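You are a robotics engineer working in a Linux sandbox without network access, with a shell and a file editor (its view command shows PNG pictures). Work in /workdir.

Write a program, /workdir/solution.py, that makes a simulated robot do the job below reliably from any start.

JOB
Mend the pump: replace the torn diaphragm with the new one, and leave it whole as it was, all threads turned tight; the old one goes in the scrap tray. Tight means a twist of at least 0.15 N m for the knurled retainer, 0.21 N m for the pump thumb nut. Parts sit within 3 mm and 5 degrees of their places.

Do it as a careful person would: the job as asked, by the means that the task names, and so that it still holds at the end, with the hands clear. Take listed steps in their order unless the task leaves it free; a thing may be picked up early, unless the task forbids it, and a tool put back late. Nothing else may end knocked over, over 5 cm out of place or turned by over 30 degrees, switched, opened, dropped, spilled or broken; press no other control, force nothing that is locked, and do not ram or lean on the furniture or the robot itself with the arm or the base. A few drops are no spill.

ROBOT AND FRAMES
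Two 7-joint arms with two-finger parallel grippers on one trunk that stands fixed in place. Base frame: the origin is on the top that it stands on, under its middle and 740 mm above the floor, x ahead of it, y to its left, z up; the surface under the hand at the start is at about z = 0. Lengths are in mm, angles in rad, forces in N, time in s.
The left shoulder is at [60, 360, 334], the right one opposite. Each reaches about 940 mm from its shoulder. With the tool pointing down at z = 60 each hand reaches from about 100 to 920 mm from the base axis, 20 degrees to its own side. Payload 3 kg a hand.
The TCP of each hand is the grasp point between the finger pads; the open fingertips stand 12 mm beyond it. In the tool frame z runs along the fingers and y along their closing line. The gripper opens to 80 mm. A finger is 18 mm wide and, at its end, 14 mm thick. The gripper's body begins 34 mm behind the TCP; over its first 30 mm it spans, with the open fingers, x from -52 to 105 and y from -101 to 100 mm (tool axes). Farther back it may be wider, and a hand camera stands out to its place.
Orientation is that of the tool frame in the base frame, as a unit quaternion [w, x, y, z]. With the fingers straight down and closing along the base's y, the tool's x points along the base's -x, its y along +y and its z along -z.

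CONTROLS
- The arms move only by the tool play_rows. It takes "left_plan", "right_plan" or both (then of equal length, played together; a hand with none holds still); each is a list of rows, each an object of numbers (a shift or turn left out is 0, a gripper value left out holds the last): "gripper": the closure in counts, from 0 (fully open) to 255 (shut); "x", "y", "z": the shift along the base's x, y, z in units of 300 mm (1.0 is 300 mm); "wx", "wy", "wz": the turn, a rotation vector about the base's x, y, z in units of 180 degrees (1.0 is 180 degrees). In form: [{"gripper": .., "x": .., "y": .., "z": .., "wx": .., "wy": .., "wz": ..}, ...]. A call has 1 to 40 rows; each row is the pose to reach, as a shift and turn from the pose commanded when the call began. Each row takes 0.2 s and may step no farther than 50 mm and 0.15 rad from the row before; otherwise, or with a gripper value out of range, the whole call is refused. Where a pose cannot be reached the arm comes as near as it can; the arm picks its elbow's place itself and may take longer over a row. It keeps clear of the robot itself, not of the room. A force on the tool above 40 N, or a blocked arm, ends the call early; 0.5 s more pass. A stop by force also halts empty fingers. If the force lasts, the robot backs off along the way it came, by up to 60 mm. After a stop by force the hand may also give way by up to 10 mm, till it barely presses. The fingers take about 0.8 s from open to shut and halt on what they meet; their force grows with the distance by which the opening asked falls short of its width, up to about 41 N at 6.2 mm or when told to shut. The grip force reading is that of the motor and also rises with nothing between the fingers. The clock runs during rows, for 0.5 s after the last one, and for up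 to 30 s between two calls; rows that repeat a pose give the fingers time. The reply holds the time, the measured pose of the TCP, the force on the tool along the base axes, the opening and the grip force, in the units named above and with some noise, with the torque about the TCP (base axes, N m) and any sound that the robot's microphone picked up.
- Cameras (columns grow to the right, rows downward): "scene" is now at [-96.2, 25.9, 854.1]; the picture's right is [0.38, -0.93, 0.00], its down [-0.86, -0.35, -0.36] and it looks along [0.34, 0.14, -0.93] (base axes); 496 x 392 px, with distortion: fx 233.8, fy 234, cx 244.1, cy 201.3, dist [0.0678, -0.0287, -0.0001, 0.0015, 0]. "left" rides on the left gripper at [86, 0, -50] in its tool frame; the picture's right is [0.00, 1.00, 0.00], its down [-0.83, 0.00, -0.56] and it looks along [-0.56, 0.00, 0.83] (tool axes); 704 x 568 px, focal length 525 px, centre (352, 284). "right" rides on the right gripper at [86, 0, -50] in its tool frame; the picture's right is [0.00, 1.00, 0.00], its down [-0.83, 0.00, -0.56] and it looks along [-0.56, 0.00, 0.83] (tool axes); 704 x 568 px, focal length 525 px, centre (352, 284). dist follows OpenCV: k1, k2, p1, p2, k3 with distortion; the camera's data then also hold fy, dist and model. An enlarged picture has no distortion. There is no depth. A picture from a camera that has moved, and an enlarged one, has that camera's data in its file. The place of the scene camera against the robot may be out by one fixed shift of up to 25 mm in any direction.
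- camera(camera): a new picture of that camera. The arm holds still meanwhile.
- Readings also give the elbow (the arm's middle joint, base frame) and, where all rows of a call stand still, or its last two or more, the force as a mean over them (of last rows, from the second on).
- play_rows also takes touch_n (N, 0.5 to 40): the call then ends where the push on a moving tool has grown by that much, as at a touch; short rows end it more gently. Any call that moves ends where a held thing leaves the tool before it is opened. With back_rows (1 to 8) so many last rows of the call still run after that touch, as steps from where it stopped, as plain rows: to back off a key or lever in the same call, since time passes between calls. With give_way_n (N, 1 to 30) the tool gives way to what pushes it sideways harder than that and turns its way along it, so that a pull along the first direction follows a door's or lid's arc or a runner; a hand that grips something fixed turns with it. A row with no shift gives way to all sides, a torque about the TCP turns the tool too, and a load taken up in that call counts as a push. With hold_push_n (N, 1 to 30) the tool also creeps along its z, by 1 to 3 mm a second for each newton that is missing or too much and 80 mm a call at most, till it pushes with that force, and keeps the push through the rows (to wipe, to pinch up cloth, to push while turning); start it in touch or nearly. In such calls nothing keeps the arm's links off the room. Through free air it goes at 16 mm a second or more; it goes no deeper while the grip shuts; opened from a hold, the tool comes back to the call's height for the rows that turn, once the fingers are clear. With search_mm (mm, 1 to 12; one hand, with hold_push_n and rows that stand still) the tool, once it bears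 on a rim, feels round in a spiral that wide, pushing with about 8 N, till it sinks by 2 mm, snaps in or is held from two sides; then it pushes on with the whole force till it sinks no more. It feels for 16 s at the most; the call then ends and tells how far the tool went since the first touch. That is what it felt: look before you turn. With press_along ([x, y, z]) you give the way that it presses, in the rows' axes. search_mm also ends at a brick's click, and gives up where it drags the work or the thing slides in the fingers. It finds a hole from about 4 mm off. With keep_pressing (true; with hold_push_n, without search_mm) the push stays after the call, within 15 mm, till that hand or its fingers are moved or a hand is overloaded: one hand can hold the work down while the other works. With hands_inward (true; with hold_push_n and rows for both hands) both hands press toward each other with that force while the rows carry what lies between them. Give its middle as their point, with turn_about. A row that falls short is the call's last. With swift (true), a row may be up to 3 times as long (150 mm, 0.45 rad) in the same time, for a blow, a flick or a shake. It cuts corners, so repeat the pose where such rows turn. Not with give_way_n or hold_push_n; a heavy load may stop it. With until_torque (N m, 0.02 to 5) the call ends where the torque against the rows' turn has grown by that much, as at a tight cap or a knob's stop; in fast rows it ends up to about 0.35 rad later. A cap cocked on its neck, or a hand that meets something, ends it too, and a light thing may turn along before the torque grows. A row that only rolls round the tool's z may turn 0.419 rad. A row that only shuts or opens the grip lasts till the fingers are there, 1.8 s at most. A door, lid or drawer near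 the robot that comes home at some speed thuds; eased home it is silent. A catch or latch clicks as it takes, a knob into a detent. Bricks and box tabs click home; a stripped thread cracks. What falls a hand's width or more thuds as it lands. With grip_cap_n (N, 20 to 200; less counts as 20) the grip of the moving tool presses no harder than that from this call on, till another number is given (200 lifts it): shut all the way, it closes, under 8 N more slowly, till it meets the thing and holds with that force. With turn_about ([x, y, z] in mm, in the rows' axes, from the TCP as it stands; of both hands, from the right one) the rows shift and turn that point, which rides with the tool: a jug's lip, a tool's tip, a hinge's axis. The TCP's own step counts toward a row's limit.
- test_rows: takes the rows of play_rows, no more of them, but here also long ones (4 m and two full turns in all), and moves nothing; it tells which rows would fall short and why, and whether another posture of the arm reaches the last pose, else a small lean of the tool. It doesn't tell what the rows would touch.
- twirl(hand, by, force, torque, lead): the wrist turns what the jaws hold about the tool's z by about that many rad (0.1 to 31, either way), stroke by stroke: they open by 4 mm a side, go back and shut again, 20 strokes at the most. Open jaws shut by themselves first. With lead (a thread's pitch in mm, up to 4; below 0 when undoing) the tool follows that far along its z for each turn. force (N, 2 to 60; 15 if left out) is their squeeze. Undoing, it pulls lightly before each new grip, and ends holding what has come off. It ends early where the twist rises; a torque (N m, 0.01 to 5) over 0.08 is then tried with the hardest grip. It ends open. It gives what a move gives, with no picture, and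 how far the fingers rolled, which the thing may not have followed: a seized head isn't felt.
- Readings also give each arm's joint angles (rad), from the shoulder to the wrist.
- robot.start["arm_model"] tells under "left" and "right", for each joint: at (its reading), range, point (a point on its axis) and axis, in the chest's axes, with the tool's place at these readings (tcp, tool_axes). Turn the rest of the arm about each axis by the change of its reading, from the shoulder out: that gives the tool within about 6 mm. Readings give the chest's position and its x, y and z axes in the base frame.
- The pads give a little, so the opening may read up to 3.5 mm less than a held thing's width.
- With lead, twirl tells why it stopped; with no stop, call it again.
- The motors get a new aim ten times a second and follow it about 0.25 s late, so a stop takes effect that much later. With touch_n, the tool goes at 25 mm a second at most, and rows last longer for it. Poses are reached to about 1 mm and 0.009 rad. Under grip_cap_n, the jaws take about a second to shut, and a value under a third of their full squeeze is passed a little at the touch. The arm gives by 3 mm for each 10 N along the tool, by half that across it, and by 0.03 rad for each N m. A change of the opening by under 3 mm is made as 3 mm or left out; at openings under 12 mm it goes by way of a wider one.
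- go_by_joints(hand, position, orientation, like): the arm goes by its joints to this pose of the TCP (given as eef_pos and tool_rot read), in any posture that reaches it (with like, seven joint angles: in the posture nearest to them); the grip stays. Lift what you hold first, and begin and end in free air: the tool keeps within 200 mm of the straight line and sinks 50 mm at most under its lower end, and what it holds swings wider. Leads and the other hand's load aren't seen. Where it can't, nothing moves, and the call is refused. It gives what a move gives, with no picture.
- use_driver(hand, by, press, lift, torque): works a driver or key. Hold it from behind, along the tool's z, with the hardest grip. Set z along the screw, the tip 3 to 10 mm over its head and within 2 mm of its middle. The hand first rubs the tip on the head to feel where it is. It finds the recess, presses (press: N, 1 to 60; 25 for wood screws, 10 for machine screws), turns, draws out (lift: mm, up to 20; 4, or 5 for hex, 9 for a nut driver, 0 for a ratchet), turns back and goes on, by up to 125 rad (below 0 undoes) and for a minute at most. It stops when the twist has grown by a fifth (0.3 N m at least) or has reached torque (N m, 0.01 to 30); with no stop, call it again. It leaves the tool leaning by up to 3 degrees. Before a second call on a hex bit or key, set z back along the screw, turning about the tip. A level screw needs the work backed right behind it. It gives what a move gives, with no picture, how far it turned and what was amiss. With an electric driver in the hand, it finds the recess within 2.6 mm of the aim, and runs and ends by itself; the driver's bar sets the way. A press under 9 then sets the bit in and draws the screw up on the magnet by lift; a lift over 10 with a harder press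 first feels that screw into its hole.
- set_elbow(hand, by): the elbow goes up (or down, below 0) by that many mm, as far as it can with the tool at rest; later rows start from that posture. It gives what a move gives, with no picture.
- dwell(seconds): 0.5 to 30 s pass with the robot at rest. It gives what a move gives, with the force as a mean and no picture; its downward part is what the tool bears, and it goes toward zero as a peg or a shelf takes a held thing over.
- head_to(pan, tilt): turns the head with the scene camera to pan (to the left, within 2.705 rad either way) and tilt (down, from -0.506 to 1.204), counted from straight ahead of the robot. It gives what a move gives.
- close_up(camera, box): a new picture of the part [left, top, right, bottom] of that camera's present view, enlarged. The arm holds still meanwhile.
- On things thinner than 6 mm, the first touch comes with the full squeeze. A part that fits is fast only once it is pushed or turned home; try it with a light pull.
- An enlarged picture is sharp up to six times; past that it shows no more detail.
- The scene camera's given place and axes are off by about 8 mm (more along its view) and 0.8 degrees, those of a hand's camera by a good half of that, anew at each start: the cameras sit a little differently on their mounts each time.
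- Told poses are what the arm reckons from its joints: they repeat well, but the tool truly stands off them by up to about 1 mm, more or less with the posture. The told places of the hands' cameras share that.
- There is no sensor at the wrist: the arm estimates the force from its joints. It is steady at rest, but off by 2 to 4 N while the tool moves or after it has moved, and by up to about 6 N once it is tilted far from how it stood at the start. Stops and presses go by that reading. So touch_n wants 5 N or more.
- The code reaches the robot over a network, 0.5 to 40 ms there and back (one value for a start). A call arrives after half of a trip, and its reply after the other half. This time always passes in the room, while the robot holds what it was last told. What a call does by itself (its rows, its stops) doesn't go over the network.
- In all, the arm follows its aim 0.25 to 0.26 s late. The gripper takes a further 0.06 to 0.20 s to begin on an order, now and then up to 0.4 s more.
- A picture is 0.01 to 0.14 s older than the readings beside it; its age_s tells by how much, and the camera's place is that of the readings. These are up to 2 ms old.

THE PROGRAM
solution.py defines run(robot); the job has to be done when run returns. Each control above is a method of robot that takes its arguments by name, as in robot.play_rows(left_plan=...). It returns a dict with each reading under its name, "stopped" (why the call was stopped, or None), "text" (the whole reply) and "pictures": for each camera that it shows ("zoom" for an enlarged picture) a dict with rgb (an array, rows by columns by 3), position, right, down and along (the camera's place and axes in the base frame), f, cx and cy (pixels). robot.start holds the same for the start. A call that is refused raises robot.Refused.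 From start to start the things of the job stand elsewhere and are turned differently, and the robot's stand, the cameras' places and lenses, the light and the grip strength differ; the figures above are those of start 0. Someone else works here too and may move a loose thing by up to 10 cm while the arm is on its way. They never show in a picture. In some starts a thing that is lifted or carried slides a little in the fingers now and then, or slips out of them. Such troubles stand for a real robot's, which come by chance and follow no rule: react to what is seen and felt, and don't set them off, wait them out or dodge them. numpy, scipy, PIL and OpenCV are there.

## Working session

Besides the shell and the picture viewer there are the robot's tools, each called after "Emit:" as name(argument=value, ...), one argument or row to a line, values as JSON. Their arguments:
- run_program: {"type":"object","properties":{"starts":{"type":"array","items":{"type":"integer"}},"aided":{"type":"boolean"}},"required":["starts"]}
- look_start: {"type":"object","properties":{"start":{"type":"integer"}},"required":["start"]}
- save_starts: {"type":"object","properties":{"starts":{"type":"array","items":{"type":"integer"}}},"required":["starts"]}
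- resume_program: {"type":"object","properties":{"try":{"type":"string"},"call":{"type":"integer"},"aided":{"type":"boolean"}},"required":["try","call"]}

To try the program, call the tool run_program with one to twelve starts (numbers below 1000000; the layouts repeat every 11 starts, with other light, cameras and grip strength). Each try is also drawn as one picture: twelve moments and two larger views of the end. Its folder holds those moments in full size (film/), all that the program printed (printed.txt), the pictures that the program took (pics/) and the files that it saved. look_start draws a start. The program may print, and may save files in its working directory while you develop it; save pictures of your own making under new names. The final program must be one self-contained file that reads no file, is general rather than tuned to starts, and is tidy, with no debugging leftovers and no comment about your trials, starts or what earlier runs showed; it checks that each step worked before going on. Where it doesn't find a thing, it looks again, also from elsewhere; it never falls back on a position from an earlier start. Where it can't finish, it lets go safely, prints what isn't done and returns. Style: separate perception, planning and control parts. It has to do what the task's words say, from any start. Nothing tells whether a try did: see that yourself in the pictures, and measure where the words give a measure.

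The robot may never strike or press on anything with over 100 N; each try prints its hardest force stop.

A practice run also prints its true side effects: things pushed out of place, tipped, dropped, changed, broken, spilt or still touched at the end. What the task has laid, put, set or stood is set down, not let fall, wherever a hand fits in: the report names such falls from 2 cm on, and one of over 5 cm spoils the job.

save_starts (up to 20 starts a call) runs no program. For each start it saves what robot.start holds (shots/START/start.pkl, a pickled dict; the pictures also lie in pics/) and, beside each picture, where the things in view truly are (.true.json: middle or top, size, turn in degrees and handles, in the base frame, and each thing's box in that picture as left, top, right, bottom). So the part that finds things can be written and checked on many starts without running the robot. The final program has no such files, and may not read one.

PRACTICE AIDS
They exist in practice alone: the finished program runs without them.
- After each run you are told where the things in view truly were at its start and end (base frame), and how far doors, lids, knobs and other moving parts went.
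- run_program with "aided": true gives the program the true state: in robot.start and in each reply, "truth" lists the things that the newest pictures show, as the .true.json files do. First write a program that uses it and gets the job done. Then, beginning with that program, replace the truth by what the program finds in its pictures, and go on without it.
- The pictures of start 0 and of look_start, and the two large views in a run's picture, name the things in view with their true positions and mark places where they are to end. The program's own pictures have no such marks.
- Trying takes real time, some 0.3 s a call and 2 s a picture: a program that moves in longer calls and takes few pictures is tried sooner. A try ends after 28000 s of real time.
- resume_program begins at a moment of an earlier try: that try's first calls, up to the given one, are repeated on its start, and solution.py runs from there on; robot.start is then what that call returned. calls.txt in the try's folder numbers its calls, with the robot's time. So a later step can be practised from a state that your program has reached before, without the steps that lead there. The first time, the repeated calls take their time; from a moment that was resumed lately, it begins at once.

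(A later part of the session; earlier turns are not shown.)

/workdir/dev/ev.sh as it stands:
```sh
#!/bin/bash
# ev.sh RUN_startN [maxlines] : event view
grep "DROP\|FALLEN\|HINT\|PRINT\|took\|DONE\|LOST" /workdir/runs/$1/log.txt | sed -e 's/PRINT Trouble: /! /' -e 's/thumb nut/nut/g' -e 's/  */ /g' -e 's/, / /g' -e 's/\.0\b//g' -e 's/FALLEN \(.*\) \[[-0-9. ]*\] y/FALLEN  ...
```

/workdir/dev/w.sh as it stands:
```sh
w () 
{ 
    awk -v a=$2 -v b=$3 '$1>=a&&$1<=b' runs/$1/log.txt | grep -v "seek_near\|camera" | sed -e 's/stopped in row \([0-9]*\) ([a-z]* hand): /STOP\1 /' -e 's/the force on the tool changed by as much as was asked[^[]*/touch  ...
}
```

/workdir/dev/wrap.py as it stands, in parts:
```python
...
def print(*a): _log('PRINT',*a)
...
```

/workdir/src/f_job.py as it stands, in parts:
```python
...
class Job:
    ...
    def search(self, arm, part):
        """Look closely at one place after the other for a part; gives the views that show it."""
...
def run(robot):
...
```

```bash
cd /workdir && grep -il "crack" runs/*/log.txt runs/*/calls.txt 2>/dev/null | head; grep -h -o "sound[^']*\|heard[^']*\|microphone[^']*" runs/029*/log.txt | sort | uniq -c | head; cat dev/x_stat.py | sed -n 1,60p | cut -c1-200; grep "TORQ\|CURVE" runs/027_start41/log.txt | head -50 | cut -c1-120
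```

```text
      2 heard: thud
_pl=plan_lookouts
def plan_lookouts(floor,place): return _pl(floor,place)[:3]
persist.__defaults__=(None,3)
_tr=Job.transfer
def _transfer(s,arm,part,deliver):
    try: _tr(s,arm,part,deliver)
    except Lost as e:
        _log('LOST',part.name,e); _DROP[0]=None
        with suppress(Trouble): s.withdraw(arm)
        s.drop_from_table(part); s.pump.assemble(s.pump.without(part))
Job.transfer=_transfer
def _is8(job): return distance(place_of(job.home),(229,124))<15
def _WANT(s,part): return not _L8[0]
_L8=[False]
def _curve(job,part,n,step,back):
    arm,pump=job.right,job.pump
    job.approach(arm,[grip_on_pump(pump,part)]); arm.play([part.width+PLAY]); job.expect(arm.look(),pump); arm.descend(grip_on_pump(pump,part))
    sp=Spanner(arm,part,pump.seat_of(part)); g=sp._grip(-part.thread.sweep/2)
    def yaws(): arm.look(); return [t['yaw'] for t in _TRUTH.get(_NAMES[part.name],[])]+[t['yaw'] for t in _TRUTH.get('pump body',[])]
    _log('CURVE',part.name,yaws())
    for k,d in enumerate([0.1]*4+[0.5]*back+[-step]*n):
        arm.play(sp._reach_round(g)+[0.0]); t0=arm.twist
        arm.play(sp._roll(g,d,step=0.1)); t1=arm.twist; e=yaw_of(inverse(arm.aim)@arm.pose)
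        arm.play([part.width+10]); t2=arm.twist; e-=yaw_of(inverse(arm.aim)@arm.pose)
        _log('CURVE %.2f  %.2f %.2f %.2f  twist %.2f give %.2f'%(d,t0,t1,t2,t1-t2,e/0.03),yaws() if k%2 else '')
    job.withdraw(arm)
_to=Job.take_off
def _take_off(s,part):
    if _is8(s):
        _L8[0]=True
        if part is s.nuts[0]: _curve(s,part,26,0.2,2)
        if part.name=='retainer': _curve(s,part,22,0.15,1); raise Exception('done')
    _to(s,part)
Job.take_off=_take_off
   54.9 CURVE thumb nut [-83.0, -83.0, -83.0]
   59.9 CURVE 0.10  0.37 -0.08 0.17  twist -0.25 give -0.24 
   64.1 CURVE 0.10  0.17 0.06 0.31  twist -0.25 give -0.24 [-83.0, -82.0, -83.0]
   68.3 CURVE 0.10  0.33 -0.14 0.22  twist -0.36 give -0.56 
   72.4 CURVE 0.10  0.26 -0.16 0.11  twist -0.27 give -0.24 [-83.0, -72.0, -83.0]
   77.3 CURVE 0.50  0.22 0.17 0.17  twist 0.00 give 0.00 
   82.3 CURVE 0.50  0.21 0.33 0.34  twist -0.01 give 0.00 [-83.0, -15.0, -83.0]
   87.3 CURVE -0.20  0.05 0.07 0.07  twist 0.00 give 0.00 
   91.7 CURVE -0.20  0.14 -0.09 -0.02  twist -0.07 give -0.14 [-83.0, -37.0, -83.0]
   95.9 CURVE -0.20  0.14 0.30 0.25  twist 0.05 give 0.00 
  100.1 CURVE -0.20  0.18 0.46 0.24  twist 0.22 give 0.00 [-83.0, -60.0, -83.0]
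  104.9 CURVE -0.20  0.16 0.53 0.25  twist 0.28 give 0.00 
  109.1 CURVE -0.20  0.25 0.29 -0.07  twist 0.36 give 0.28 [-83.0, -81.0, -83.0]
  113.3 CURVE -0.20  0.29 0.54 0.22  twist 0.32 give 0.38 
  117.5 CURVE -0.20  0.13 0.30 -0.09  twist 0.39 give 0.47 [-83.0, -82.0, -83.0]
  123.3 CURVE -0.20  0.10 0.44 0.22  twist 0.22 give 0.38 
  127.5 CURVE -0.20  0.26 0.70 0.36  twist 0.34 give 0.28 [-83.0, -82.0, -83.0]
  131.7 CURVE -0.20  0.31 0.56 0.30  twist 0.26 give 0.47 
  136.0 CURVE -0.20  0.20 0.49 0.13  twist 0.36 give 0.28 [-83.0, -82.0, -83.0]
  140.2 CURVE -0.20  0.34 0.53 0.27  twist 0.26 give 0.33 
  144.4 CURVE -0.20  0.14 0.53 0.18  twist 0.35 give 0.33 [-83.0, -82.0, -83.0]
  148.6 CURVE -0.20  0.24 0.44 0.23  twist 0.21 give 0.28 
  153.3 CURVE -0.20  -0.01 0.41 0.13  twist 0.28 give 0.00 [-83.0, -82.0, -83.0]
  157.6 CURVE -0.20  0.16 0.43 0.12  twist 0.31 give 0.38 
  161.8 CURVE -0.20  0.27 0.59 0.24  twist 0.35 give 0.28 [-83.0, -83.0, -83.0]
  166.0 CURVE -0.20  0.28 0.67 0.39  twist 0.28 give 0.28 
  170.4 CURVE -0.20  0.43 0.60 0.35  twist 0.25 give 0.28 [-83.0, -83.0, -83.0]
  174.6 CURVE -0.20  0.30 0.55 0.18  twist 0.37 give 0.28 
  178.9 CURVE -0.20  0.29 0.53 0.18  twist 0.35 give 0.33 [-83.0, -83.0, -83.0]
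  183.7 CURVE -0.20  0.12 0.43 0.12  twist 0.31 give 0.00 
  188.0 CURVE -0.20  0.15 0.35 0.11  twist 0.24 give 0.28 [-83.0, -83.0, -83.0]
  192.5 CURVE -0.20  0.11 0.37 0.08  twist 0.29 give 0.28 
  196.9 CURVE -0.20  0.29 0.48 0.13  twist 0.35 give 0.28 [-83.0, -83.0, -83.0]
  511.2 CURVE retainer [-83.0, -83.0]
  515.8 CURVE 0.10  0.25 0.18 0.30  twist -0.12 give -0.28 
  519.9 CURVE 0.10  0.32 0.14 0.20  twist -0.06 give 0.00 [-72.0, -83.0]
  523.9 CURVE 0.10  0.26 0.08 0.13  twist -0.05 give 0.00 
  528.0 CURVE 0.10  0.30 0.20 0.19  twist 0.01 give 0.00 [-60.0, -83.0]
  533.2 CURVE 0.50  0.11 0.17 0.17  twist 0.00 give 0.00 
  537.8 CURVE -0.15  0.26 0.30 0.30  twist 0.00 give 0.00 [-39.0, -83.0]
  542.0 CURVE -0.15  0.15 0.30 0.21  twist 0.09 give 0.00 
  546.1 CURVE -0.15  0.19 0.35 0.37  twist -0.02 give 0.00 [-57.0, -83.0]
  550.1 CURVE -0.15  0.28 0.12 0.08  twist 0.04 give 0.00 
  554.1 CURVE -0.15  0.27 0.10 0.03  twist 0.07 give 0.00 [-74.0, -83.0]
  558.1 CURVE -0.15  0.25 0.53 0.34  twist 0.19 give 0.09 
  562.1 CURVE -0.15  0.24 0.35 0.21  twist 0.14 give 0.00 [-83.0, -83.0]
  566.3 CURVE -0.15  0.16 0.19 0.07  twist 0.12 give 0.19 
  570.3 CURVE -0.15  0.31 0.15 0.10  twist 0.05 give 0.00 [-86.0, -83.0]
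  574.3 CURVE -0.15  0.43 0.54 0.32  twist 0.22 give 0.28 
  578.5 CURVE -0.15  0.13 0.11 0.02  twist 0.09 give 0.28 [-88.0, -83.0]
```

```bash
cd /workdir && . dev/w.sh; w 029_start53 1900 1920 150 16; echo; w 029_start59 1326 1342 150 12; echo;  w 029_start53 648 662 150 12; echo; w 029_start55 668 682 150 10
```

```text
 1900.8 #903 r 7 [218.6 98.4 146.1] y-58.7 t0.1 F [-3.5 -1.0 3.7] w 27.7 
 1901.8 #904 r 4 u [218.3 98.9 146.0] y-75.0 t0.2 F [-4.5 2.3 3.1] w 27.9 STOP3 the torque grew by the amount asked; the commanded pose is 
 1903.1 #905 r 1 [218.4 98.9 145.9] y-75.0 t0.2 F [-0.5 0.3 2.0] w 37.8 
 1905.6 #906 r 6 [219.6 97.0 145.3] y-58.4 t0.5 F [-1.6 -0.4 0.8] w 27.9 
 1907.3 #907 r 4 u [219.4 98.4 145.4] y-144.1 t0.4 F [-1.5 1.9 2.1] w 27.7 
 1908.2 #908 r 1 [219.9 97.7 145.3] y-144.6 t0.4 F [0.5 0.8 2.0] w 37.8 
 1911.2 #909 r 9 [218.9 97.3 146.1] y-58.6 t0.6 F [-1.6 -0.8 1.1] w 27.9 
 1912.9 #910 r 4 u [219.8 98.5 145.9] y-144.1 t0.1 F [-2.9 2.0 1.5] w 27.7 
 1914.0 #911 r 1 [220.5 97.7 145.9] y-144.7 t0.1 F [0.4 0.3 1.8] w 37.6 
 1917.1 #912 r 9 [219.3 97.2 146.1] y-58.9 t0.6 F [-3.1 -1.3 3.0] w 27.9 
 1918.1 #913 r 4 u [218.2 96.1 146.4] y-75.5 t0.6 F [-0.6 -4.6 3.9] w 27.9 STOP3 the force on the tool passed its limit at 40 N (the reading 
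 1918.1 PRINT Trouble: the right arm did not get there: STOP3 the force on the tool passed its limit at 40 N (the readings are from after the stop); t
 1918.1 review_pump thumb nut
 1919.0 #915 r 11 [214.6 89.4 154.3] y-75.2 t1.4 F [-11.3 -18.3 7.1] w 27.6 STOP2 the force on the tool passed its limit at 40 N (the reading [0.942 0
 1919.0 PRINT Trouble: the right arm did not get there: STOP2 the force on the tool passed its limit at 40 N (the readings are from after the stop); t
 1919.0 review_pump thumb nut

 1327.4 #615 r 4 u [243.1 80.8 145.4] y-92.9 t0.2 F [0.4 0.6 2.2] w 28.1 STOP4 the torque grew by the amount asked; the commanded pose is 
 1328.3 #616 r 1 [243.1 80.7 145.3] y-92.9 t0.2 F [0.8 -1.0 2.3] w 37.8 
 1330.9 #617 r 8 [242.9 80.3 145.9] y-33.5 t0.2 F [1.0 0.4 1.0] w 28.4 
 1332.6 #618 r 4 u [243.4 80.9 145.6] y-119.1 t0.4 F [1.6 0.6 2.2] w 28.1 
 1333.5 #619 r 1 [243.4 80.8 145.6] y-119.6 t0.3 F [0.6 -0.6 1.9] w 38.1 
 1336.3 #620 r 9 [242.6 80.4 145.6] y-33.5 t0.3 F [-0.4 -2.3 2.2] w 28.1 
 1337.5 #621 r 4 u [242.9 80.2 145.5] y-83.4 t0.2 F [-1.1 -0.7 2.5] w 28.1 STOP4 the force on the tool passed its limit at 40 N (the reading 
 1337.5 PRINT Trouble: the right arm did not get there: STOP4 the force on the tool passed its limit at 40 N (the readings are from after the stop); t
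 1337.5 recover thumb nut
 1338.7 #622 r 2 [243.0 80.2 145.5] y-83.8 t0.2 F [-0.1 0.5 2.2] w 50.2 
 1340.0 #623 r 4 [242.4 80.5 185.0] y-83.8 t0.2 F [0.0 -0.3 1.4] w 50.2 
 1340.0 review_pump thumb nut

 648.0 #322 r 1 [296.6 -29.6 15.2] y-27.8 t0.2 F [-1.2 0.1 1.6] w 25.6 
 648.0 took [0.1 0.0 -15.2] y0.0 t0.0
 651.2 #323 r 13 [296.1 -29.9 185.4] y-27.8 t0.1 F [-0.6 1.7 0.3] w 25.6 [0.572 -0.178 0.394 2.695 0.117 0.613 -1.791]
 651.2 fit retainer
 653.9 #325 r 11 [233.5 139.0 119.4] y-53.4 t0.1 F [-0.8 0.7 1.2] w 25.6 [0.785 0.328 0.433 2.297 -0.258 0.56 -0.791]
 654.9 #326 r 2 [234.4 139.6 117.2] y-53.4 t0.1 F [-0.7 0.9 0.8] w 25.6 
 657.1 #327 r 10 t [233.8 139.5 104.8] y-53.4 t0.0 F [-1.6 2.4 1.4] w 25.6 STOP8 touch 
 657.8 #328 r 1 [233.8 139.5 104.7] y-53.4 t0.1 F [-2.2 0.8 6.1] w 25.6 
 659.5 #329 r 10 [231.6 138.5 102.7] y-53.4 t0.5 F [-3.4 2.0 -1.7] w 25.6 STOP7 the force on the tool passed its limit at 40 N (the reading [0.801 0.3
 659.5 PRINT Trouble: the right arm did not get there: STOP7 the force on the tool passed its limit at 40 N (the readings are from after the stop); th
 659.5 recover retainer
 661.5 #330 r 7 [232.6 138.6 186.4] y-53.4 t0.5 F [-0.8 0.3 0.0] w 25.6 

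 670.7 #326 r 13 [560.4 -169.3 185.1] y-72.5 t0.2 F [-0.9 1.3 -1.3] w 25.8 [0.599 0.176 -0.236 2.265 0.065 0.7 -1.559]
 670.7 fit retainer
 675.5 #328 r 21 [250.7 146.0 152.3] y-38.6 t0.5 F [-0.9 1.0 0.9] w 25.8 [1.052 0.253 0.155 2.26 -0.068 0.625 -1.21]
 676.6 #329 r 3 [250.3 145.9 119.2] y-38.6 t0.5 F [-1.0 0.2 1.1] w 25.8 
 677.6 #330 r 2 [250.2 146.0 117.0] y-38.6 t0.5 F [-0.8 0.9 1.2] w 25.8 
 679.6 #331 r 10 t [249.3 145.2 104.0] y-38.6 t0.2 F [-0.1 -0.5 0.0] w 25.8 STOP8 the force on the tool passed its limit at 40 N (the reading 
 679.6 PRINT Trouble: the right arm did not get there: STOP8 the force on the tool passed its limit at 40 N (the readings are from after the stop); th
 679.6 recover retainer
 681.6 #332 r 7 [249.6 145.0 185.7] y-38.6 t0.3 F [-1.2 0.9 -1.6] w 25.8 
 681.6 park retainer
```

```bash
cd /workdir && . dev/w.sh; w 029_start53 700 735 130 16; echo ...; w 029_start53 820 836 130 5; echo ...; w 029_start53 975 1022 130 22;
```

```text
 701.8 #359 r 10 [233.4 136.0 103.0] y-54.1 t0.3 F [-2.5 -2.2 1.1] w 25.8 [0.675 0.386 0.529 2.295 -0.37 0.543 -0.705]
 702.9 #360 r 2 t [233.4 136.0 103.0] y-54.1 t0.2 F [-0.3 0.3 0.7] w 25.8 STOP2 touch 
 703.6 #361 r 1 [233.4 136.0 103.0] y-54.1 t0.3 F [-3.2 -3.8 6.5] w 25.8 
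 705.0 #362 r 4 [231.8 136.1 102.9] y-140.0 t0.1 F [-6.8 -2.5 9.3] w 25.8 
 705.7 #363 r 1 [231.8 136.1 102.9] y-140.0 t0.2 F [-4.4 2.5 -2.9] w 25.8 
 705.7 start True turns 0.24
 709.6 #364 r 13 [231.4 135.9 101.9] y-139.8 t0.1 F [-6.1 -1.5 2.9] w 25.8 [0.942 0.344 0.279 2.307 -0.19 0.511 0.67]
 713.4 #365 r 13 [231.8 136.3 101.8] y-140.2 t0.2 F [-5.2 0.8 2.4] w 26.0 [0.932 0.347 0.288 2.306 -0.192 0.511 0.677]
 717.1 #366 r 13 [232.1 136.7 101.8] y-140.3 t0.1 F [-5.2 1.0 2.5] w 26.0 [0.955 0.344 0.267 2.307 -0.187 0.508 0.675]
 721.2 #367 r 13 [232.1 136.7 101.3] y-140.1 t0.1 F [-1.0 0.9 0.1] w 26.2 [0.941 0.347 0.279 2.306 -0.192 0.506 0.677]
 725.0 #368 r 13 [232.2 136.7 101.3] y-140.1 t0.2 F [-2.1 -0.2 1.7] w 25.8 [0.962 0.347 0.26 2.304 -0.182 0.511 0.67]
 728.9 #369 r 13 [232.3 136.9 101.6] y-140.2 t0.1 F [-0.4 1.4 2.8] w 25.8 [0.949 0.347 0.271 2.306 -0.185 0.51 0.672]
 733.0 #370 r 13 [232.5 137.0 101.1] y-140.2 t0.1 F [0.2 1.1 1.1] w 25.6 [0.941 0.349 0.279 2.304 -0.199 0.51 0.682]
...
 820.6 #398 r 1 [233.2 138.2 98.6] y-140.1 t0.1 F [0.0 -0.3 1.5] w 35.9 
 824.0 #399 r 9 [231.2 137.3 98.5] y-54.2 t0.2 F [-5.8 -1.6 1.1] w 25.6 
 825.8 #400 r 4 u [232.8 138.6 98.5] y-140.2 t0.2 F [-3.2 2.4 0.9] w 25.8 
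 826.7 #401 r 1 [233.9 137.8 98.7] y-140.2 t0.2 F [-0.3 0.4 1.1] w 35.9 
 830.2 #402 r 9 [231.5 137.2 98.8] y-54.1 t0.1 F [-4.3 -3.9 3.1] w 25.6 
...
 976.0 #471 r 9 [230.5 140.1 98.2] y-54.3 t0.4 F [-6.3 -5.5 1.4] w 25.8 
 978.1 #472 r 4 u [233.6 142.2 98.4] y-140.0 t0.4 F [-2.4 1.4 1.4] w 26.0 
 979.0 #473 r 1 [233.7 142.2 98.5] y-140.5 t0.4 F [-1.1 0.9 1.3] w 35.9 
 982.7 #474 r 9 [230.2 140.6 98.0] y-54.4 t0.6 F [-6.9 -1.8 2.5] w 25.8 
 984.4 #475 r 4 u [233.1 142.0 98.3] y-140.0 t0.0 F [-1.6 -1.0 1.9] w 26.0 
 985.3 #476 r 1 [233.4 142.3 98.6] y-140.5 t0.0 F [-0.2 0.4 2.1] w 35.9 
 985.3 PRINT Trouble: the retainer does not get tight.
 985.3 recover retainer
 986.6 #477 r 2 [233.3 142.2 98.5] y-140.5 t0.0 F [-0.2 0.4 2.1] w 58.0 
 988.6 #478 r 7 [233.5 141.3 184.5] y-140.5 t0.0 F [0.0 1.9 1.0] w 58.0 
 988.6 review_pump retainer
 991.9 #480 r 14 [233.4 136.5 179.3] y-54.4 t0.4 F [-1.0 0.2 0.7] w 58.0 [0.777 0.182 0.456 2.293 -0.119 0.693 -0.874]
 992.7 #481 set_ r 0 [233.4 136.4 179.4] y-54.4 t0.4 F [-1.0 0.1 0.8] w 58.0 ['right hand out of reach approached as far as the ar
 992.7 take_off retainer
 994.2 #483 set_ r 0 [233.4 136.4 179.4] y-54.4 t0.4 F [-1.0 0.1 0.7] w 58.0 ['right hand out of reach approached as far as the ar
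 995.1 #485 r 2 [231.2 140.4 179.1] y-54.4 t0.4 F [-0.8 -0.6 0.2] w 58.0 
 995.9 #486 set_ r 0 [231.3 140.3 179.2] y-54.4 t0.4 F [-0.8 -0.6 0.2] w 58.0 ['right hand out of reach approached as far as the a
 996.9 #487 r 1 [231.4 140.3 179.2] y-54.4 t0.4 F [-0.8 -0.6 0.3] w 40.1 
 996.9 expect pump [232.0 139.7 0.0] y-97.0 t0.0 
 998.6 #489 r 4 [232.1 139.9 129.3] y-54.4 t0.4 F [-0.1 0.4 2.3] w 40.1 
 1002.1 #490 r 15 t [231.5 139.8 98.6] y-54.4 t0.4 F [-0.9 0.4 1.9] w 40.1 
 1006.2 #491 r 13 [231.2 139.5 98.7] y-54.9 t0.4 F [-1.7 1.1 0.8] w 26.0 [0.876 0.367 0.342 2.295 -0.232 0.513 -0.782]
```

```bash
cd /workdir && . dev/w.sh; w 029_start53 1180 1235 130 26; grep -n " start \| undo " runs/029_start53/log.txt | cut -c1-80
```

```text
 1182.7 #551 r 13 [230.7 139.4 102.5] y-54.1 t0.4 F [-0.2 0.5 0.4] w 25.8 [0.873 0.358 0.349 2.295 -0.229 0.522 -0.798]
 1183.4 #552 r 1 [230.7 139.4 102.5] y-54.2 t0.5 F [0.7 3.4 -6.9] w 25.8 
 1187.3 #553 r 13 [230.6 139.5 102.5] y-54.1 t0.1 F [-0.5 0.2 1.1] w 25.8 [0.874 0.358 0.347 2.297 -0.237 0.52 -0.789]
 1188.1 #554 r 1 [230.6 139.5 102.6] y-54.3 t0.1 F [0.8 3.5 -6.9] w 25.8 
 1192.4 #555 r 13 [230.7 139.4 102.5] y-54.3 t0.1 F [0.2 -0.2 2.0] w 26.0 [0.874 0.358 0.346 2.297 -0.237 0.52 -0.787]
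 1193.1 #556 r 1 [230.7 139.4 102.5] y-54.1 t0.1 F [1.4 2.9 -5.5] w 26.0 
 1193.1 PRINT Trouble: the retainer does not come off.
 1193.1 recover retainer
 1194.4 #557 r 2 [230.7 139.5 102.5] y-54.1 t0.1 F [0.0 0.2 2.0] w 48.1 
 1196.3 #558 r 7 [231.1 139.2 185.0] y-54.1 t0.1 F [-0.7 0.3 1.3] w 48.1 
 1196.3 review_pump retainer
 1197.2 #559 set_ r 0 [231.1 139.3 184.9] y-54.1 t0.1 F [-0.6 0.3 1.3] w 48.1 ['right hand out of reach approached as far as the a
 1198.1 #561 r 2 [231.8 140.1 178.9] y-54.1 t0.1 F [-0.5 0.6 1.7] w 48.1 
 1198.9 #562 set_ r 0 [231.9 140.1 179.0] y-54.1 t0.1 F [-0.5 0.5 1.7] w 48.1 ['right hand out of reach approached as far as the a
 1198.9 take_off retainer
 1200.2 #564 set_ r 0 [231.9 140.1 178.9] y-54.1 t0.1 F [-0.6 0.5 1.8] w 48.1 ['right hand out of reach approached as far as the a
 1201.1 #566 r 2 [232.5 139.2 178.9] y-53.1 t0.1 F [-0.6 0.2 1.0] w 48.1 
 1201.9 #567 set_ r 0 [232.5 139.2 178.9] y-53.1 t0.1 F [-0.4 0.2 1.1] w 48.1 ['right hand out of reach approached as far as the a
 1202.8 #568 r 1 [232.5 139.2 178.8] y-53.1 t0.1 F [-0.5 0.3 0.9] w 40.1 
 1202.8 expect pump [232.2 138.9 0.0] y-97.2 t0.0 
 1204.4 #570 r 4 [232.2 138.8 129.0] y-54.4 t0.1 F [-0.4 1.4 1.4] w 40.1 
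 1207.9 #571 r 15 t [232.2 138.8 99.1] y-54.4 t0.1 F [-0.3 0.7 1.4] w 40.1 
 1211.5 #572 r 13 [230.6 139.6 103.1] y-54.3 t0.3 F [-4.6 5.3 2.5] w 26.0 [0.899 0.353 0.323 2.297 -0.209 0.517 -0.806]
 1212.4 #573 r 1 [232.9 138.6 105.6] y-54.5 t0.3 F [-0.5 1.4 0.3] w 26.0 
 1212.4 undo None turns 0.00
 1212.4 took [0.0 0.0 -15.0] y0.0 t0.0
100:  149.6  undo None turns 0.00
144:  249.1  undo None turns 0.00
299:  481.1  undo None turns 0.00
503:  705.7  start True turns 0.24
742: 1212.4  undo None turns 0.00
755: 1226.1  start True turns 0.24
970: 1531.0  start True turns 0.48
1069: 1737.5  start True turns 0.48
```

```bash
cd /workdir && cat > /tmp/u.py <<'EOF'
import re,sys
def seq(run,t0,t1,n=9):
    out=[]
    for l in open(f'/workdir/runs/{run}/log.txt'):
        try: t=float(l[:8])
        except: continue
        m=re.search(r'play r (\d+) +\[(.*?)\] y(-?[\d.]+) t[\d.]+ F \[(.*?)\] Tz (-?[\d.]+) w ([\d.]+)',l)
        if t0<=t<=t1 and m and int(m[1])>=n: out.append((float(m[5]),[float(x) for x in m[4].split(',')]))
    print(run,len(out),'Tz',' '.join('%d'%round(100*a) for a,f in out)); print('   Fz',' '.join('%d'%round(f[2]) for a,f in out)); print('   Fxy',' '.join('%d'%round((f[0]**2+f[1]**2)**.5) for a,f in out))
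seq('029_start53',360,482,12); seq('029_start53',706,812,12); seq('029_start53',1003,1194,12); seq('029_start53',1227,1330,12)
EOF
python3 /tmp/u.py; grep -n "STEP 7\|STEP 8" runs/029_start53/log.txt; sed -n 1,400p src/c_percept.py | grep -n "def \|^class "
```

```text
029_start53 27 Tz 3 -6 -19 -5 2 -6 -2 8 0 -9 -4 -25 5 -9 -7 -16 -3 -20 6 4 13 -13 7 2 3 -8 -31
   Fz 1 3 1 0 2 1 1 1 0 1 2 0 1 1 2 1 1 1 1 2 1 1 1 2 1 2 0
   Fxy 2 6 4 4 1 1 1 1 4 1 1 2 1 1 1 2 1 1 0 1 2 1 1 1 1 0 1
029_start53 23 Tz -15 0 7 -11 1 12 3 -13 -6 -18 -24 -16 -26 6 5 -10 -17 -11 -5 3 -2 3 -11
   Fz 3 2 2 0 2 3 1 3 2 2 1 3 1 2 1 2 2 1 3 2 2 2 2
   Fxy 6 5 5 1 2 1 1 4 1 4 1 1 1 3 0 1 2 1 5 3 2 2 1
029_start53 44 Tz -34 -30 -38 -60 -32 -32 -39 -37 -22 -38 -29 -34 -20 -44 -36 1 -35 -24 -44 3 -25 -7 -9 -3 11 3 -20 -25 -21 15 1 -13 -18 -21 -10 -8 -12 -3 -4 16 -4 0 -15 -13
   Fz 1 1 2 2 2 2 0 2 1 2 2 2 1 2 1 2 2 1 1 4 1 2 2 1 0 2 1 1 2 2 2 1 2 1 2 2 1 2 2 2 1 0 1 2
   Fxy 2 3 3 2 2 1 1 2 1 1 1 3 0 0 2 1 2 3 4 1 2 3 1 1 1 3 3 1 0 1 1 1 1 0 1 4 1 0 5 2 0 1 1 0
029_start53 23 Tz -8 -5 -10 3 -4 -11 -6 -6 -5 -21 3 16 -8 -13 -9 5 -13 -21 -3 -12 2 -13 -14
   Fz 3 2 2 2 2 1 2 1 0 1 2 1 0 2 2 2 1 2 0 1 2 2 1
   Fxy 4 4 1 4 4 1 1 1 1 1 1 1 0 2 2 2 1 2 1 4 1 2 3
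256:  364.4 STEP 7 take off the retainer cpu 21
312:  494.8 STEP 8 scrap the torn diaphragm cpu 23
8:def chroma(rgb):
13:class Eye:
16:    def __init__(self):
20:    def learn_table(self, views):
28:    def has(self, colour, rgb):
33:class View:
36:    def __init__(self, picture, eye, hand, opening):
52:    def camera(self):
55:    def paint(self, image, points, value, grown=0):
61:    def cover(self, shape, pose):
66:    def project(self, points):
71:    def sample(image, pixels):
76:    def shows(self, pixels):
79:    def pixels_per_mm(self, point):
82:    def visible(self, shape, pose, points):
87:    def coloured(self, colour, points):
93:class Match:
101:    def errors(self, pose):
106:class Sighting:
113:def match_edges(view, shape, pose, reach):
140:def adjust(errors, values, spread, tolerance):
154:def fit(views, shape, guess, spread, slack):
162:    def errors(x):
176:def best_of(sightings):
180:def credible(view, thing, sighting):
187:def confirm(view, thing, guess, slack=2.5):
193:def plan_fields(view, thing, centre, half, cell):
210:def template(view, shape, pose, centre, whole):
215:    def flat(points):
229:def scan(views, thing, poses, centre, radius, rises=(0,), whole=True, allowed=None):
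244:    def mean_over(field, layers, spots):
258:def seek_near(view, thing, guess, radius=12.0):
272:def hints(view, thing, guess, radius, allowed=None):
279:def seek(view, thing, guess, radius):
286:def attitudes(part):
297:def squared(part, pose):
309:def heights_over(things, place, within):
315:def seek_fallen(views, part, place, things):
317:    def plausibility(sighting):
334:def on_pump(view, pump, part, seated):
342:def in_hand(view, plate, hold):
350:def calibrate(sightings, thing, height):
364:        def errors(x):
374:def first_sight(view, thing, guess, radius):
386:class Floor:
394:    def __init__(self):
397:    def note(self, views, known):
```

```bash
cd /workdir && cat > /tmp/u2.py <<'EOF'
import re,sys,numpy as np
rx=re.compile(r'play r (\d+) (u?) *\[(.*?)\] y(-?[\d.]+) t[\d.]+ F \[(.*?)\] Tz (-?[\d.]+) w ([\d.]+)(.*)')
def an(run):
    L=open(f'/workdir/runs/{run}/log.txt').read().split('\n'); step=None; D={}
    R=[rx.search(l) for l in L]
    for i,l in enumerate(L):
        if ' STEP ' in l: step=int(l.split()[2]); key=step; doing=False
        if ' start True' in l: doing=True
        if 'PRINT' in l: key+=0.1; doing=False
        m=R[i]
        if not m: continue
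        d=D.setdefault(round(key,1),dict(free=[],grip=[],load=[],rel=[],give=[],stops=0))
        if doing and not m[2] and int(m[1])>=12 and float(m[7])<30: d['free'].append(float(m[6]))
        if m[2] and R[i-1] and R[i+1]:
            if 'grew' in m[8]: d['stops']+=1; continue
            d['grip'].append(float(R[i-1][6])); d['load'].append(float(m[6])); d['rel'].append(float(R[i+1][6])); d['give'].append((float(m[4])-float(R[i+1][4])+180)%360-180)
    for k,d in D.items():
        if len(d['load'])>5: print(run[-2:],k,'n',len(d['load']),'stops',d['stops'],' '.join('%s %.2f±%.2f'%(n,np.mean(d[n][2:]),np.std(d[n][2:])) for n in('free','grip','load','rel','give') if len(d[n])>2))
for s in (52,53,56,57,59,62): an('029_start%d'%s)
EOF
python3 /tmp/u2.py
```

```text
52 11 n 18 stops 3 free 0.06±0.06 grip 0.02±0.10 load 0.17±0.10 rel 0.03±0.05 give 0.11±0.18
52 16 n 15 stops 15 free 0.01±0.06 grip 0.10±0.07 load 0.23±0.11 rel -0.01±0.08 give 0.35±0.28
52 19 n 7 stops 1 grip 0.15±0.04 load 0.52±0.04 rel 0.05±0.03 give 0.74±0.19
53 11.1 n 29 stops 1 free -0.06±0.10 grip -0.05±0.14 load -0.06±0.14 rel -0.07±0.10 give 0.04±0.16
53 11.3 n 7 stops 3 free -0.07±0.09 grip -0.05±0.10 load 0.08±0.08 rel -0.09±0.09 give 0.20±0.24
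53 16 n 14 stops 5 free -0.15±0.14 grip -0.05±0.07 load 0.12±0.13 rel -0.13±0.07 give 0.19±0.24
53 18 n 7 stops 2 grip -0.01±0.08 load 0.38±0.12 rel -0.02±0.13 give 0.70±0.18
56 11 n 15 stops 1 free -0.00±0.04 grip -0.01±0.06 load 0.15±0.08 rel 0.02±0.06 give 0.02±0.04
57 11 n 30 stops 0 free 0.03±0.05 grip 0.06±0.07 load 0.11±0.09 rel 0.03±0.06 give 0.08±0.14
57 11.1 n 13 stops 0 free -0.06±0.05 grip -0.02±0.07 load 0.11±0.10 rel -0.04±0.05 give 0.19±0.21
57 17 n 10 stops 5 free -0.01±0.08 grip -0.02±0.07 load 0.26±0.06 rel -0.07±0.04 give 0.44±0.13
57 18 n 9 stops 4 grip -0.00±0.08 load 0.28±0.08 rel -0.04±0.05 give 0.59±0.15
57 19 n 7 stops 3 grip -0.06±0.08 load 0.30±0.06 rel -0.04±0.04 give 0.54±0.15
59 11 n 27 stops 0 free 0.07±0.05 grip 0.11±0.08 load 0.24±0.11 rel 0.11±0.07 give 0.06±0.14
59 16 n 6 stops 1 free 0.06±0.08 grip 0.18±0.05 load 0.34±0.05 rel 0.08±0.06 give 0.38±0.22
59 18 n 21 stops 9 grip 0.10±0.11 load 0.29±0.10 rel 0.07±0.05 give 0.32±0.26
59 18.1 n 7 stops 1 grip 0.12±0.07 load 0.30±0.06 rel 0.07±0.07 give 0.12±0.10
59 19 n 10 stops 2 grip 0.07±0.12 load 0.33±0.18 rel 0.08±0.05 give 0.41±0.20
59 19.1 n 7 stops 1 grip 0.17±0.06 load 0.31±0.12 rel 0.07±0.08 give 0.42±0.25
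62 11 n 28 stops 2 free 0.08±0.07 grip 0.05±0.08 load 0.10±0.07 rel 0.05±0.06 give 0.02±0.04
62 11.2 n 30 stops 0 free 0.10±0.06 grip 0.13±0.09 load 0.16±0.11 rel 0.10±0.05 give 0.06±0.13
62 11.3 n 7 stops 2 free 0.08±0.07 grip 0.14±0.07 load 0.30±0.10 rel 0.09±0.03 give 0.28±0.31
62 16 n 11 stops 8 free 0.10±0.04 grip 0.18±0.08 load 0.38±0.14 rel 0.10±0.05 give 0.38±0.30
62 17 n 9 stops 5 free 0.15±0.11 grip 0.12±0.08 load 0.33±0.12 rel 0.14±0.04 give 0.27±0.29
62 17.1 n 11 stops 5 free 0.12±0.07 grip 0.10±0.10 load 0.28±0.10 rel 0.07±0.05 give 0.22±0.25
62 18 n 11 stops 5 grip 0.12±0.10 load 0.33±0.07 rel 0.02±0.06 give 0.36±0.24
62 19 n 8 stops 2 grip 0.10±0.09 load 0.31±0.09 rel 0.05±0.02 give 0.52±0.04
```

```bash
cd /workdir; dev/ev.sh 029_start60 14 170; . dev/w.sh; w 029_start60 283 292 150 8; w 029_start60 330 352 170 9; ls runs/029_start60/pics | head -30 | tr '\n' ' '
```

```text
 154.6 took [0.1 0 -15] y0 t0
 259.1 took [-0 0 -15] y0 t0
 285.8 took [-0 0 -14.4] y0 t0
 290.7 ! the pump head slipped out of the fingers.
 304.7 HINT [217.3 -13.5 0] y-74.1 t0 0.30
 323 FALLEN pump head 3 [217. -14.] y-73.7 t15.2 mid [219.9 -11.7 16.5] sup 0.72 tint 0.95 []
 347.8 ! the fingers met something on their way down.
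 358.6 HINT [218.4 -14.9 0] y-75.4 t0 0.31
 373.4 FALLEN pump head 3 [218. -15.] y-73.8 t15.2 mid [219.8 -11.5 16.3] sup 0.72 tint 0.94 []
 397.8 ! the fingers met something on their way down.
 417.5 HINT [218.3 -14.7 0] y-75.5 t0 0.32
 432.3 FALLEN pump head 3 [218. -15.] y-73.7 t16.3 mid [219.9 -11.5 15.7] sup 0.75 tint 0.94 []
 459.2 ! the fingers met something on their way down.
 471.5 HINT [218.6 -14.7 0] y-75.4 t0 0.31
 284.9 #118 r 15 t [241.7 118.5 125.4] y-72.3 t0.2 F [-0.7 -0.5 -0.5] w 63.6 
 285.8 #119 r 1 [241.8 118.5 125.4] y-72.8 t0.1 F [-0.6 -0.4 -0.2] w 50.0 
 285.8 took [-0.0 0.0 -14.4] y0.0 t0.0
 287.3 #120 r 5 [241.6 118.0 184.9] y-72.8 t0.1 F [-2.6 -0.1 -3.2] w 50.0 
 287.3 park pump head
 290.7 #122 r 15 [275.3 -55.5 184.8] y-76.4 t0.3 F [-0.8 0.2 -0.5] w 41.6 STOP6 the held thing left the tool; the commanded pose is now the ['heard: t
 290.7 PRINT Trouble: the pump head slipped out of the fingers.
 290.7 recover pump head
 337.8 #151 r 21 [206.4 -40.5 151.5] y-74.3 t16.4 F [-0.6 -1.0 0.7] w 63.6 [0.969 -0.232 0.218 2.899 -0.545 0.44 -0.169]
 339.1 #152 r 4 [206.5 -41.0 101.7] y-74.5 t16.3 F [-2.9 -0.9 1.0] w 63.6 
 339.9 #153 r 1 [206.4 -41.0 101.8] y-74.5 t16.3 F [-2.9 -0.7 0.9] w 63.6 
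 340.8 #154 r 2 [206.4 -41.0 101.8] y-74.5 t16.3 F [-2.9 -0.7 0.9] w 63.6 
 347.1 #155 r 40 t [221.1 -42.4 52.4] y-74.3 t16.6 F [-0.9 0.1 -0.3] w 63.6 STOP29 touch 
 347.8 #156 r 1 [221.0 -42.3 52.2] y-74.5 t16.6 F [-1.7 -1.7 4.4] w 63.6 
 347.8 PRINT Trouble: the fingers met something on their way down.
 347.8 recover pump head
 350.3 #157 r 10 [220.7 -42.8 185.0] y-74.3 t16.3 F [-1.2 0.0 -1.8] w 63.6 [0.97 -0.34 0.206 2.89 -0.407 0.538 -0.332]
000_left.json 000_left.png 000_right.json 000_right.png 000_scene.json 000_scene.png 005_right.json 005_right.png 009_right.json 009_right.png 012_right.json 012_right.png 037_right.json 037_right.png 043_right.json 043_right.png 049_right.json 049_right.png 057_right.json 057_right.png 096_right.json 096_right.png 104_right.json 104_right.png 138_right.json 138_right.png 144_right.json 144_right.png 159_right.json 159_right.png 
```

```bash
cd /workdir && python3 - <<'EOF'
from PIL import Image
import glob
fs=sorted(glob.glob('runs/029_start60/pics/*_right.png'))
print([f.split('/')[-1][:3] for f in fs])
ims=[Image.open(f'runs/029_start60/pics/{n}_right.png').rotate(180) for n in ('138','144')]
W=Image.new('RGB',(1408,568))
for i,im in enumerate(ims): W.paste(im,(704*i,0))
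W.save('/tmp/a.png')
EOF
```

```text
['000', '005', '009', '012', '037', '043', '049', '057', '096', '104', '138', '144', '159', '165', '170', '175', '180', '193', '197', '200', '203', '209', '225', '232', '235', '238', '243', '259', '264', '268', '272', '277', '292', '298', '302', '306', '311', '325', '331', '337', '342', '347', '361', '365', '368', '371', '377', '392', '398', '402', '405', '410', '427', '430', '433', '436', '442', '456', '460', '463', '466', '471', '499', '502', '505', '508', '513', '526', '529', '532', '535', '540', '553', '558', '562', '566', '571', '585', '589', '592', '595', '600', '624', '630', '635', '639', '644']
```

View /tmp/a.png

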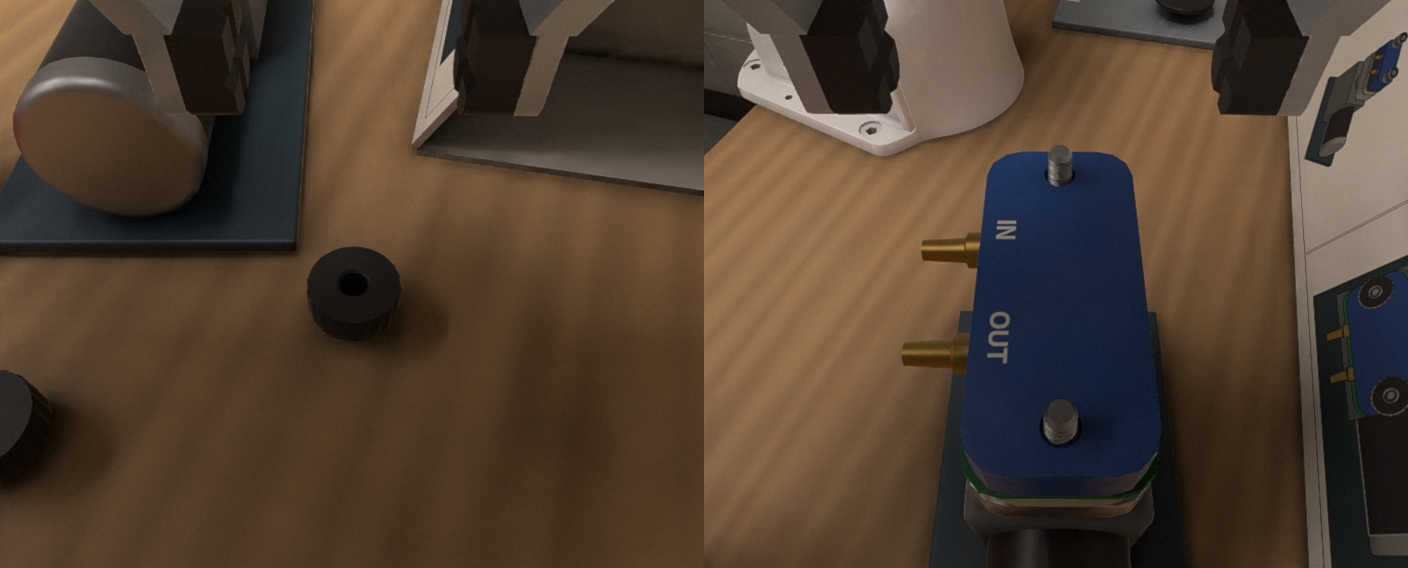

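```bash
cd /workdir && python3 - <<'EOF'
from PIL import Image
ims=[Image.open(f'runs/029_start60/pics/{n}_right.png').rotate(180) for n in ('165','175')]
W=Image.new('RGB',(1408,568))
for i,im in enumerate(ims): W.paste(im,(704*i,0))
W.resize((1126,454)).save('/tmp/a.png')
EOF
```

```text
(no output)
```

View /tmp/a.png

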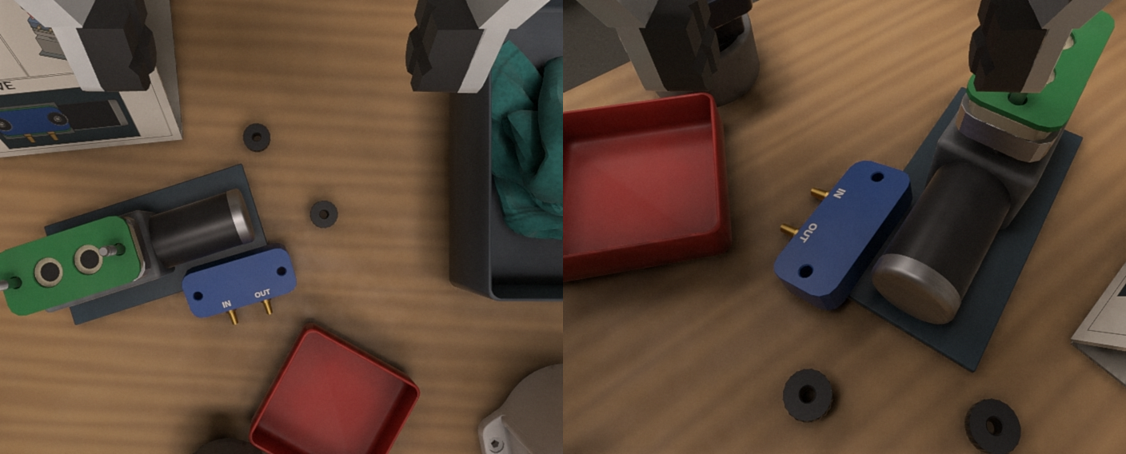

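```bash
cd /workdir && dev/ev.sh 029_start54 40 150 | awk '$1>940 && $1<1260' ; . dev/w.sh; w 029_start54 38 45 170 4;  w 029_start54 955 963 170 5; w 029_start54 1019 1038 240 9; w 029_start54 1097 1122 240 12
```

```text
 960.8 took [0.4 0 -15.7] y0 t0
 962.9 ! the nut slipped out of the fingers.
 978.6 HINT [316.5 -211.8 0] y-89.7 t0 0.79
 988.8 FALLEN nut 3 [ 316. -212.] y0 t180 mid [ 315.7 -212.4 8.4] sup 0.89 tint 1.00 []
 1016.1 took [-1 0 1.3] y0 t155.9
 1019.2 ! the nut is held askew.
 1030.6 ! row 21 (right hand): the arm was blocked (forearm on something outside); the commanded pose is now the measured one.
 1037.3 ! the nut slipped out of the fingers.
 1056.1 HINT [249 -248.6 0] y161.4 t0 0.69
 1072 FALLEN nut 3 [ 249. -249.] y0 t180 mid [ 247.4 -248.6 9.7] sup 0.69 tint 0.95 []
 1094.3 took [-0.6 0 1.7] y0 t155.9
 1097.4 ! the nut is held askew.
 1109.7 ! row 3 (right hand): the arm was blocked; the commanded pose is now the measured one.
 1118.6 ! row 3 (right hand): the force on the tool passed its limit at 60 N (the readings are from after the stop); the commanded pose is now the mea
 1133.5 ! the nut may not stand upright yet.
 1154.8 HINT [429.6 -168.8 0] y179.8 t0 0.83
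 1164.6 FALLEN nut 3 [ 430. -169.] y179.8 t0 mid [ 428.6 -168.4 8.8] sup 0.85 tint 1.00 []
 1180.9 took [0.1 0 -14.9] y0 t0
 40.2 #21 r 21 [227.7 140.6 51.1] y-86.8 t0.2 F [0.0 -0.2 -0.2] w 44.1 STOP10 the held thing left the tool; the commanded pose is now th [0.998 0.476 0.22 2.276 -0.253 0.
 41.7 #22 r 5 [227.9 140.5 37.8] y-86.9 t0.2 F [-0.7 0.7 1.0] w 47.3 
 43.0 #23 r 2 [227.9 140.5 37.9] y-86.9 t0.2 F [-0.7 0.8 0.9] w 80.0 
 43.0 PRINT Trouble: the right arm did not get there: STOP10 the held thing left the tool; the commanded pose is now the measured one.
 955.7 #477 r 4 [351.7 -171.2 45.2] y-89.7 t0.6 F [-1.5 -0.6 1.8] w 41.8 
 959.2 #478 r 15 t [351.8 -170.7 15.7] y-89.7 t0.6 F [-0.8 -1.5 1.7] w 41.8 
 960.8 #479 r 1 [351.8 -170.6 15.7] y-89.7 t0.5 F [-1.4 -1.8 4.5] w 27.8 
 960.8 took [0.4 0.0 -15.7] y0.0 t0.0
 962.9 #480 r 13 [351.5 -170.6 130.8] y-89.7 t0.4 F [-1.2 -1.1 0.6] w 18.0 STOP9 the held thing left the tool; the commanded pose is now the [0.578 -0.152 -0.002 2.89 0.0
 1019.2 #509 r 13 [315.6 -212.8 185.3] y45.4 t24.1 F [-0.4 0.3 0.6] w 27.5 [0.738 -0.276 -0.173 2.745 -0.15 1.086 -3.255]
 1019.2 fit thumb nut
 1019.2 PRINT Trouble: the thumb nut is held askew.
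 1019.2 recover thumb nut
 1019.2 park thumb nut
 1025.8 #511 r 21 [381.8 -142.5 185.2] y-62.2 t25.9 F [-2.0 -0.5 1.7] w 27.5 [0.599 0.014 -0.035 2.424 0.079 1.152 -1.541]
 1030.6 #512 r 21 [462.4 -144.3 89.1] y-157.2 t48.7 F [-0.1 0.1 1.1] w 27.5 STOP21 the arm was blocked (forearm on something outside); the co ['the right forearm leant on something up to 16 N'] [0.642 0.632 -0.19 1.852 0.145 1.522 -0.031]
 1030.6 PRINT Trouble: the right arm did not get there: STOP21 the arm was blocked (forearm on something outside); the commanded pose is now the measured one.
 1030.6 recover thumb nut
 1097.4 #560 r 13 [247.4 -248.4 185.4] y71.3 t24.1 F [-1.6 0.8 1.0] w 27.5 [1.117 -0.649 -0.492 2.997 -0.518 1.192 -3.311]
 1097.4 fit thumb nut
 1097.4 PRINT Trouble: the thumb nut is held askew.
 1097.4 recover thumb nut
 1097.4 park thumb nut
 1104.0 #562 r 21 [373.1 -141.7 185.2] y-39.4 t23.5 F [-1.0 0.4 0.6] w 27.5 [1.098 -0.035 -0.52 2.478 0.063 1.098 -1.913]
 1108.7 #563 r 21 [461.5 -144.5 127.6] y-157.3 t48.7 F [-1.3 0.9 0.9] w 27.5 [1.07 0.675 -0.675 1.848 0.349 1.648 -0.215]
 1109.7 #564 r 4 [461.7 -143.9 115.2] y-157.3 t48.7 F [-1.4 0.9 1.1] w 27.5 STOP3 the arm was blocked; the commanded pose is now the measured ['the right forearm leant on something up to 15 N'] 
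 1109.7 PRINT Trouble: the right arm did not get there: STOP3 the arm was blocked; the commanded pose is now the measured one.
 1109.7 recover thumb nut
 1111.4 #565 r 6 [461.5 -144.2 184.9] y-157.3 t48.7 F [-2.2 0.1 0.1] w 27.5 
 1111.4 park thumb nut
```

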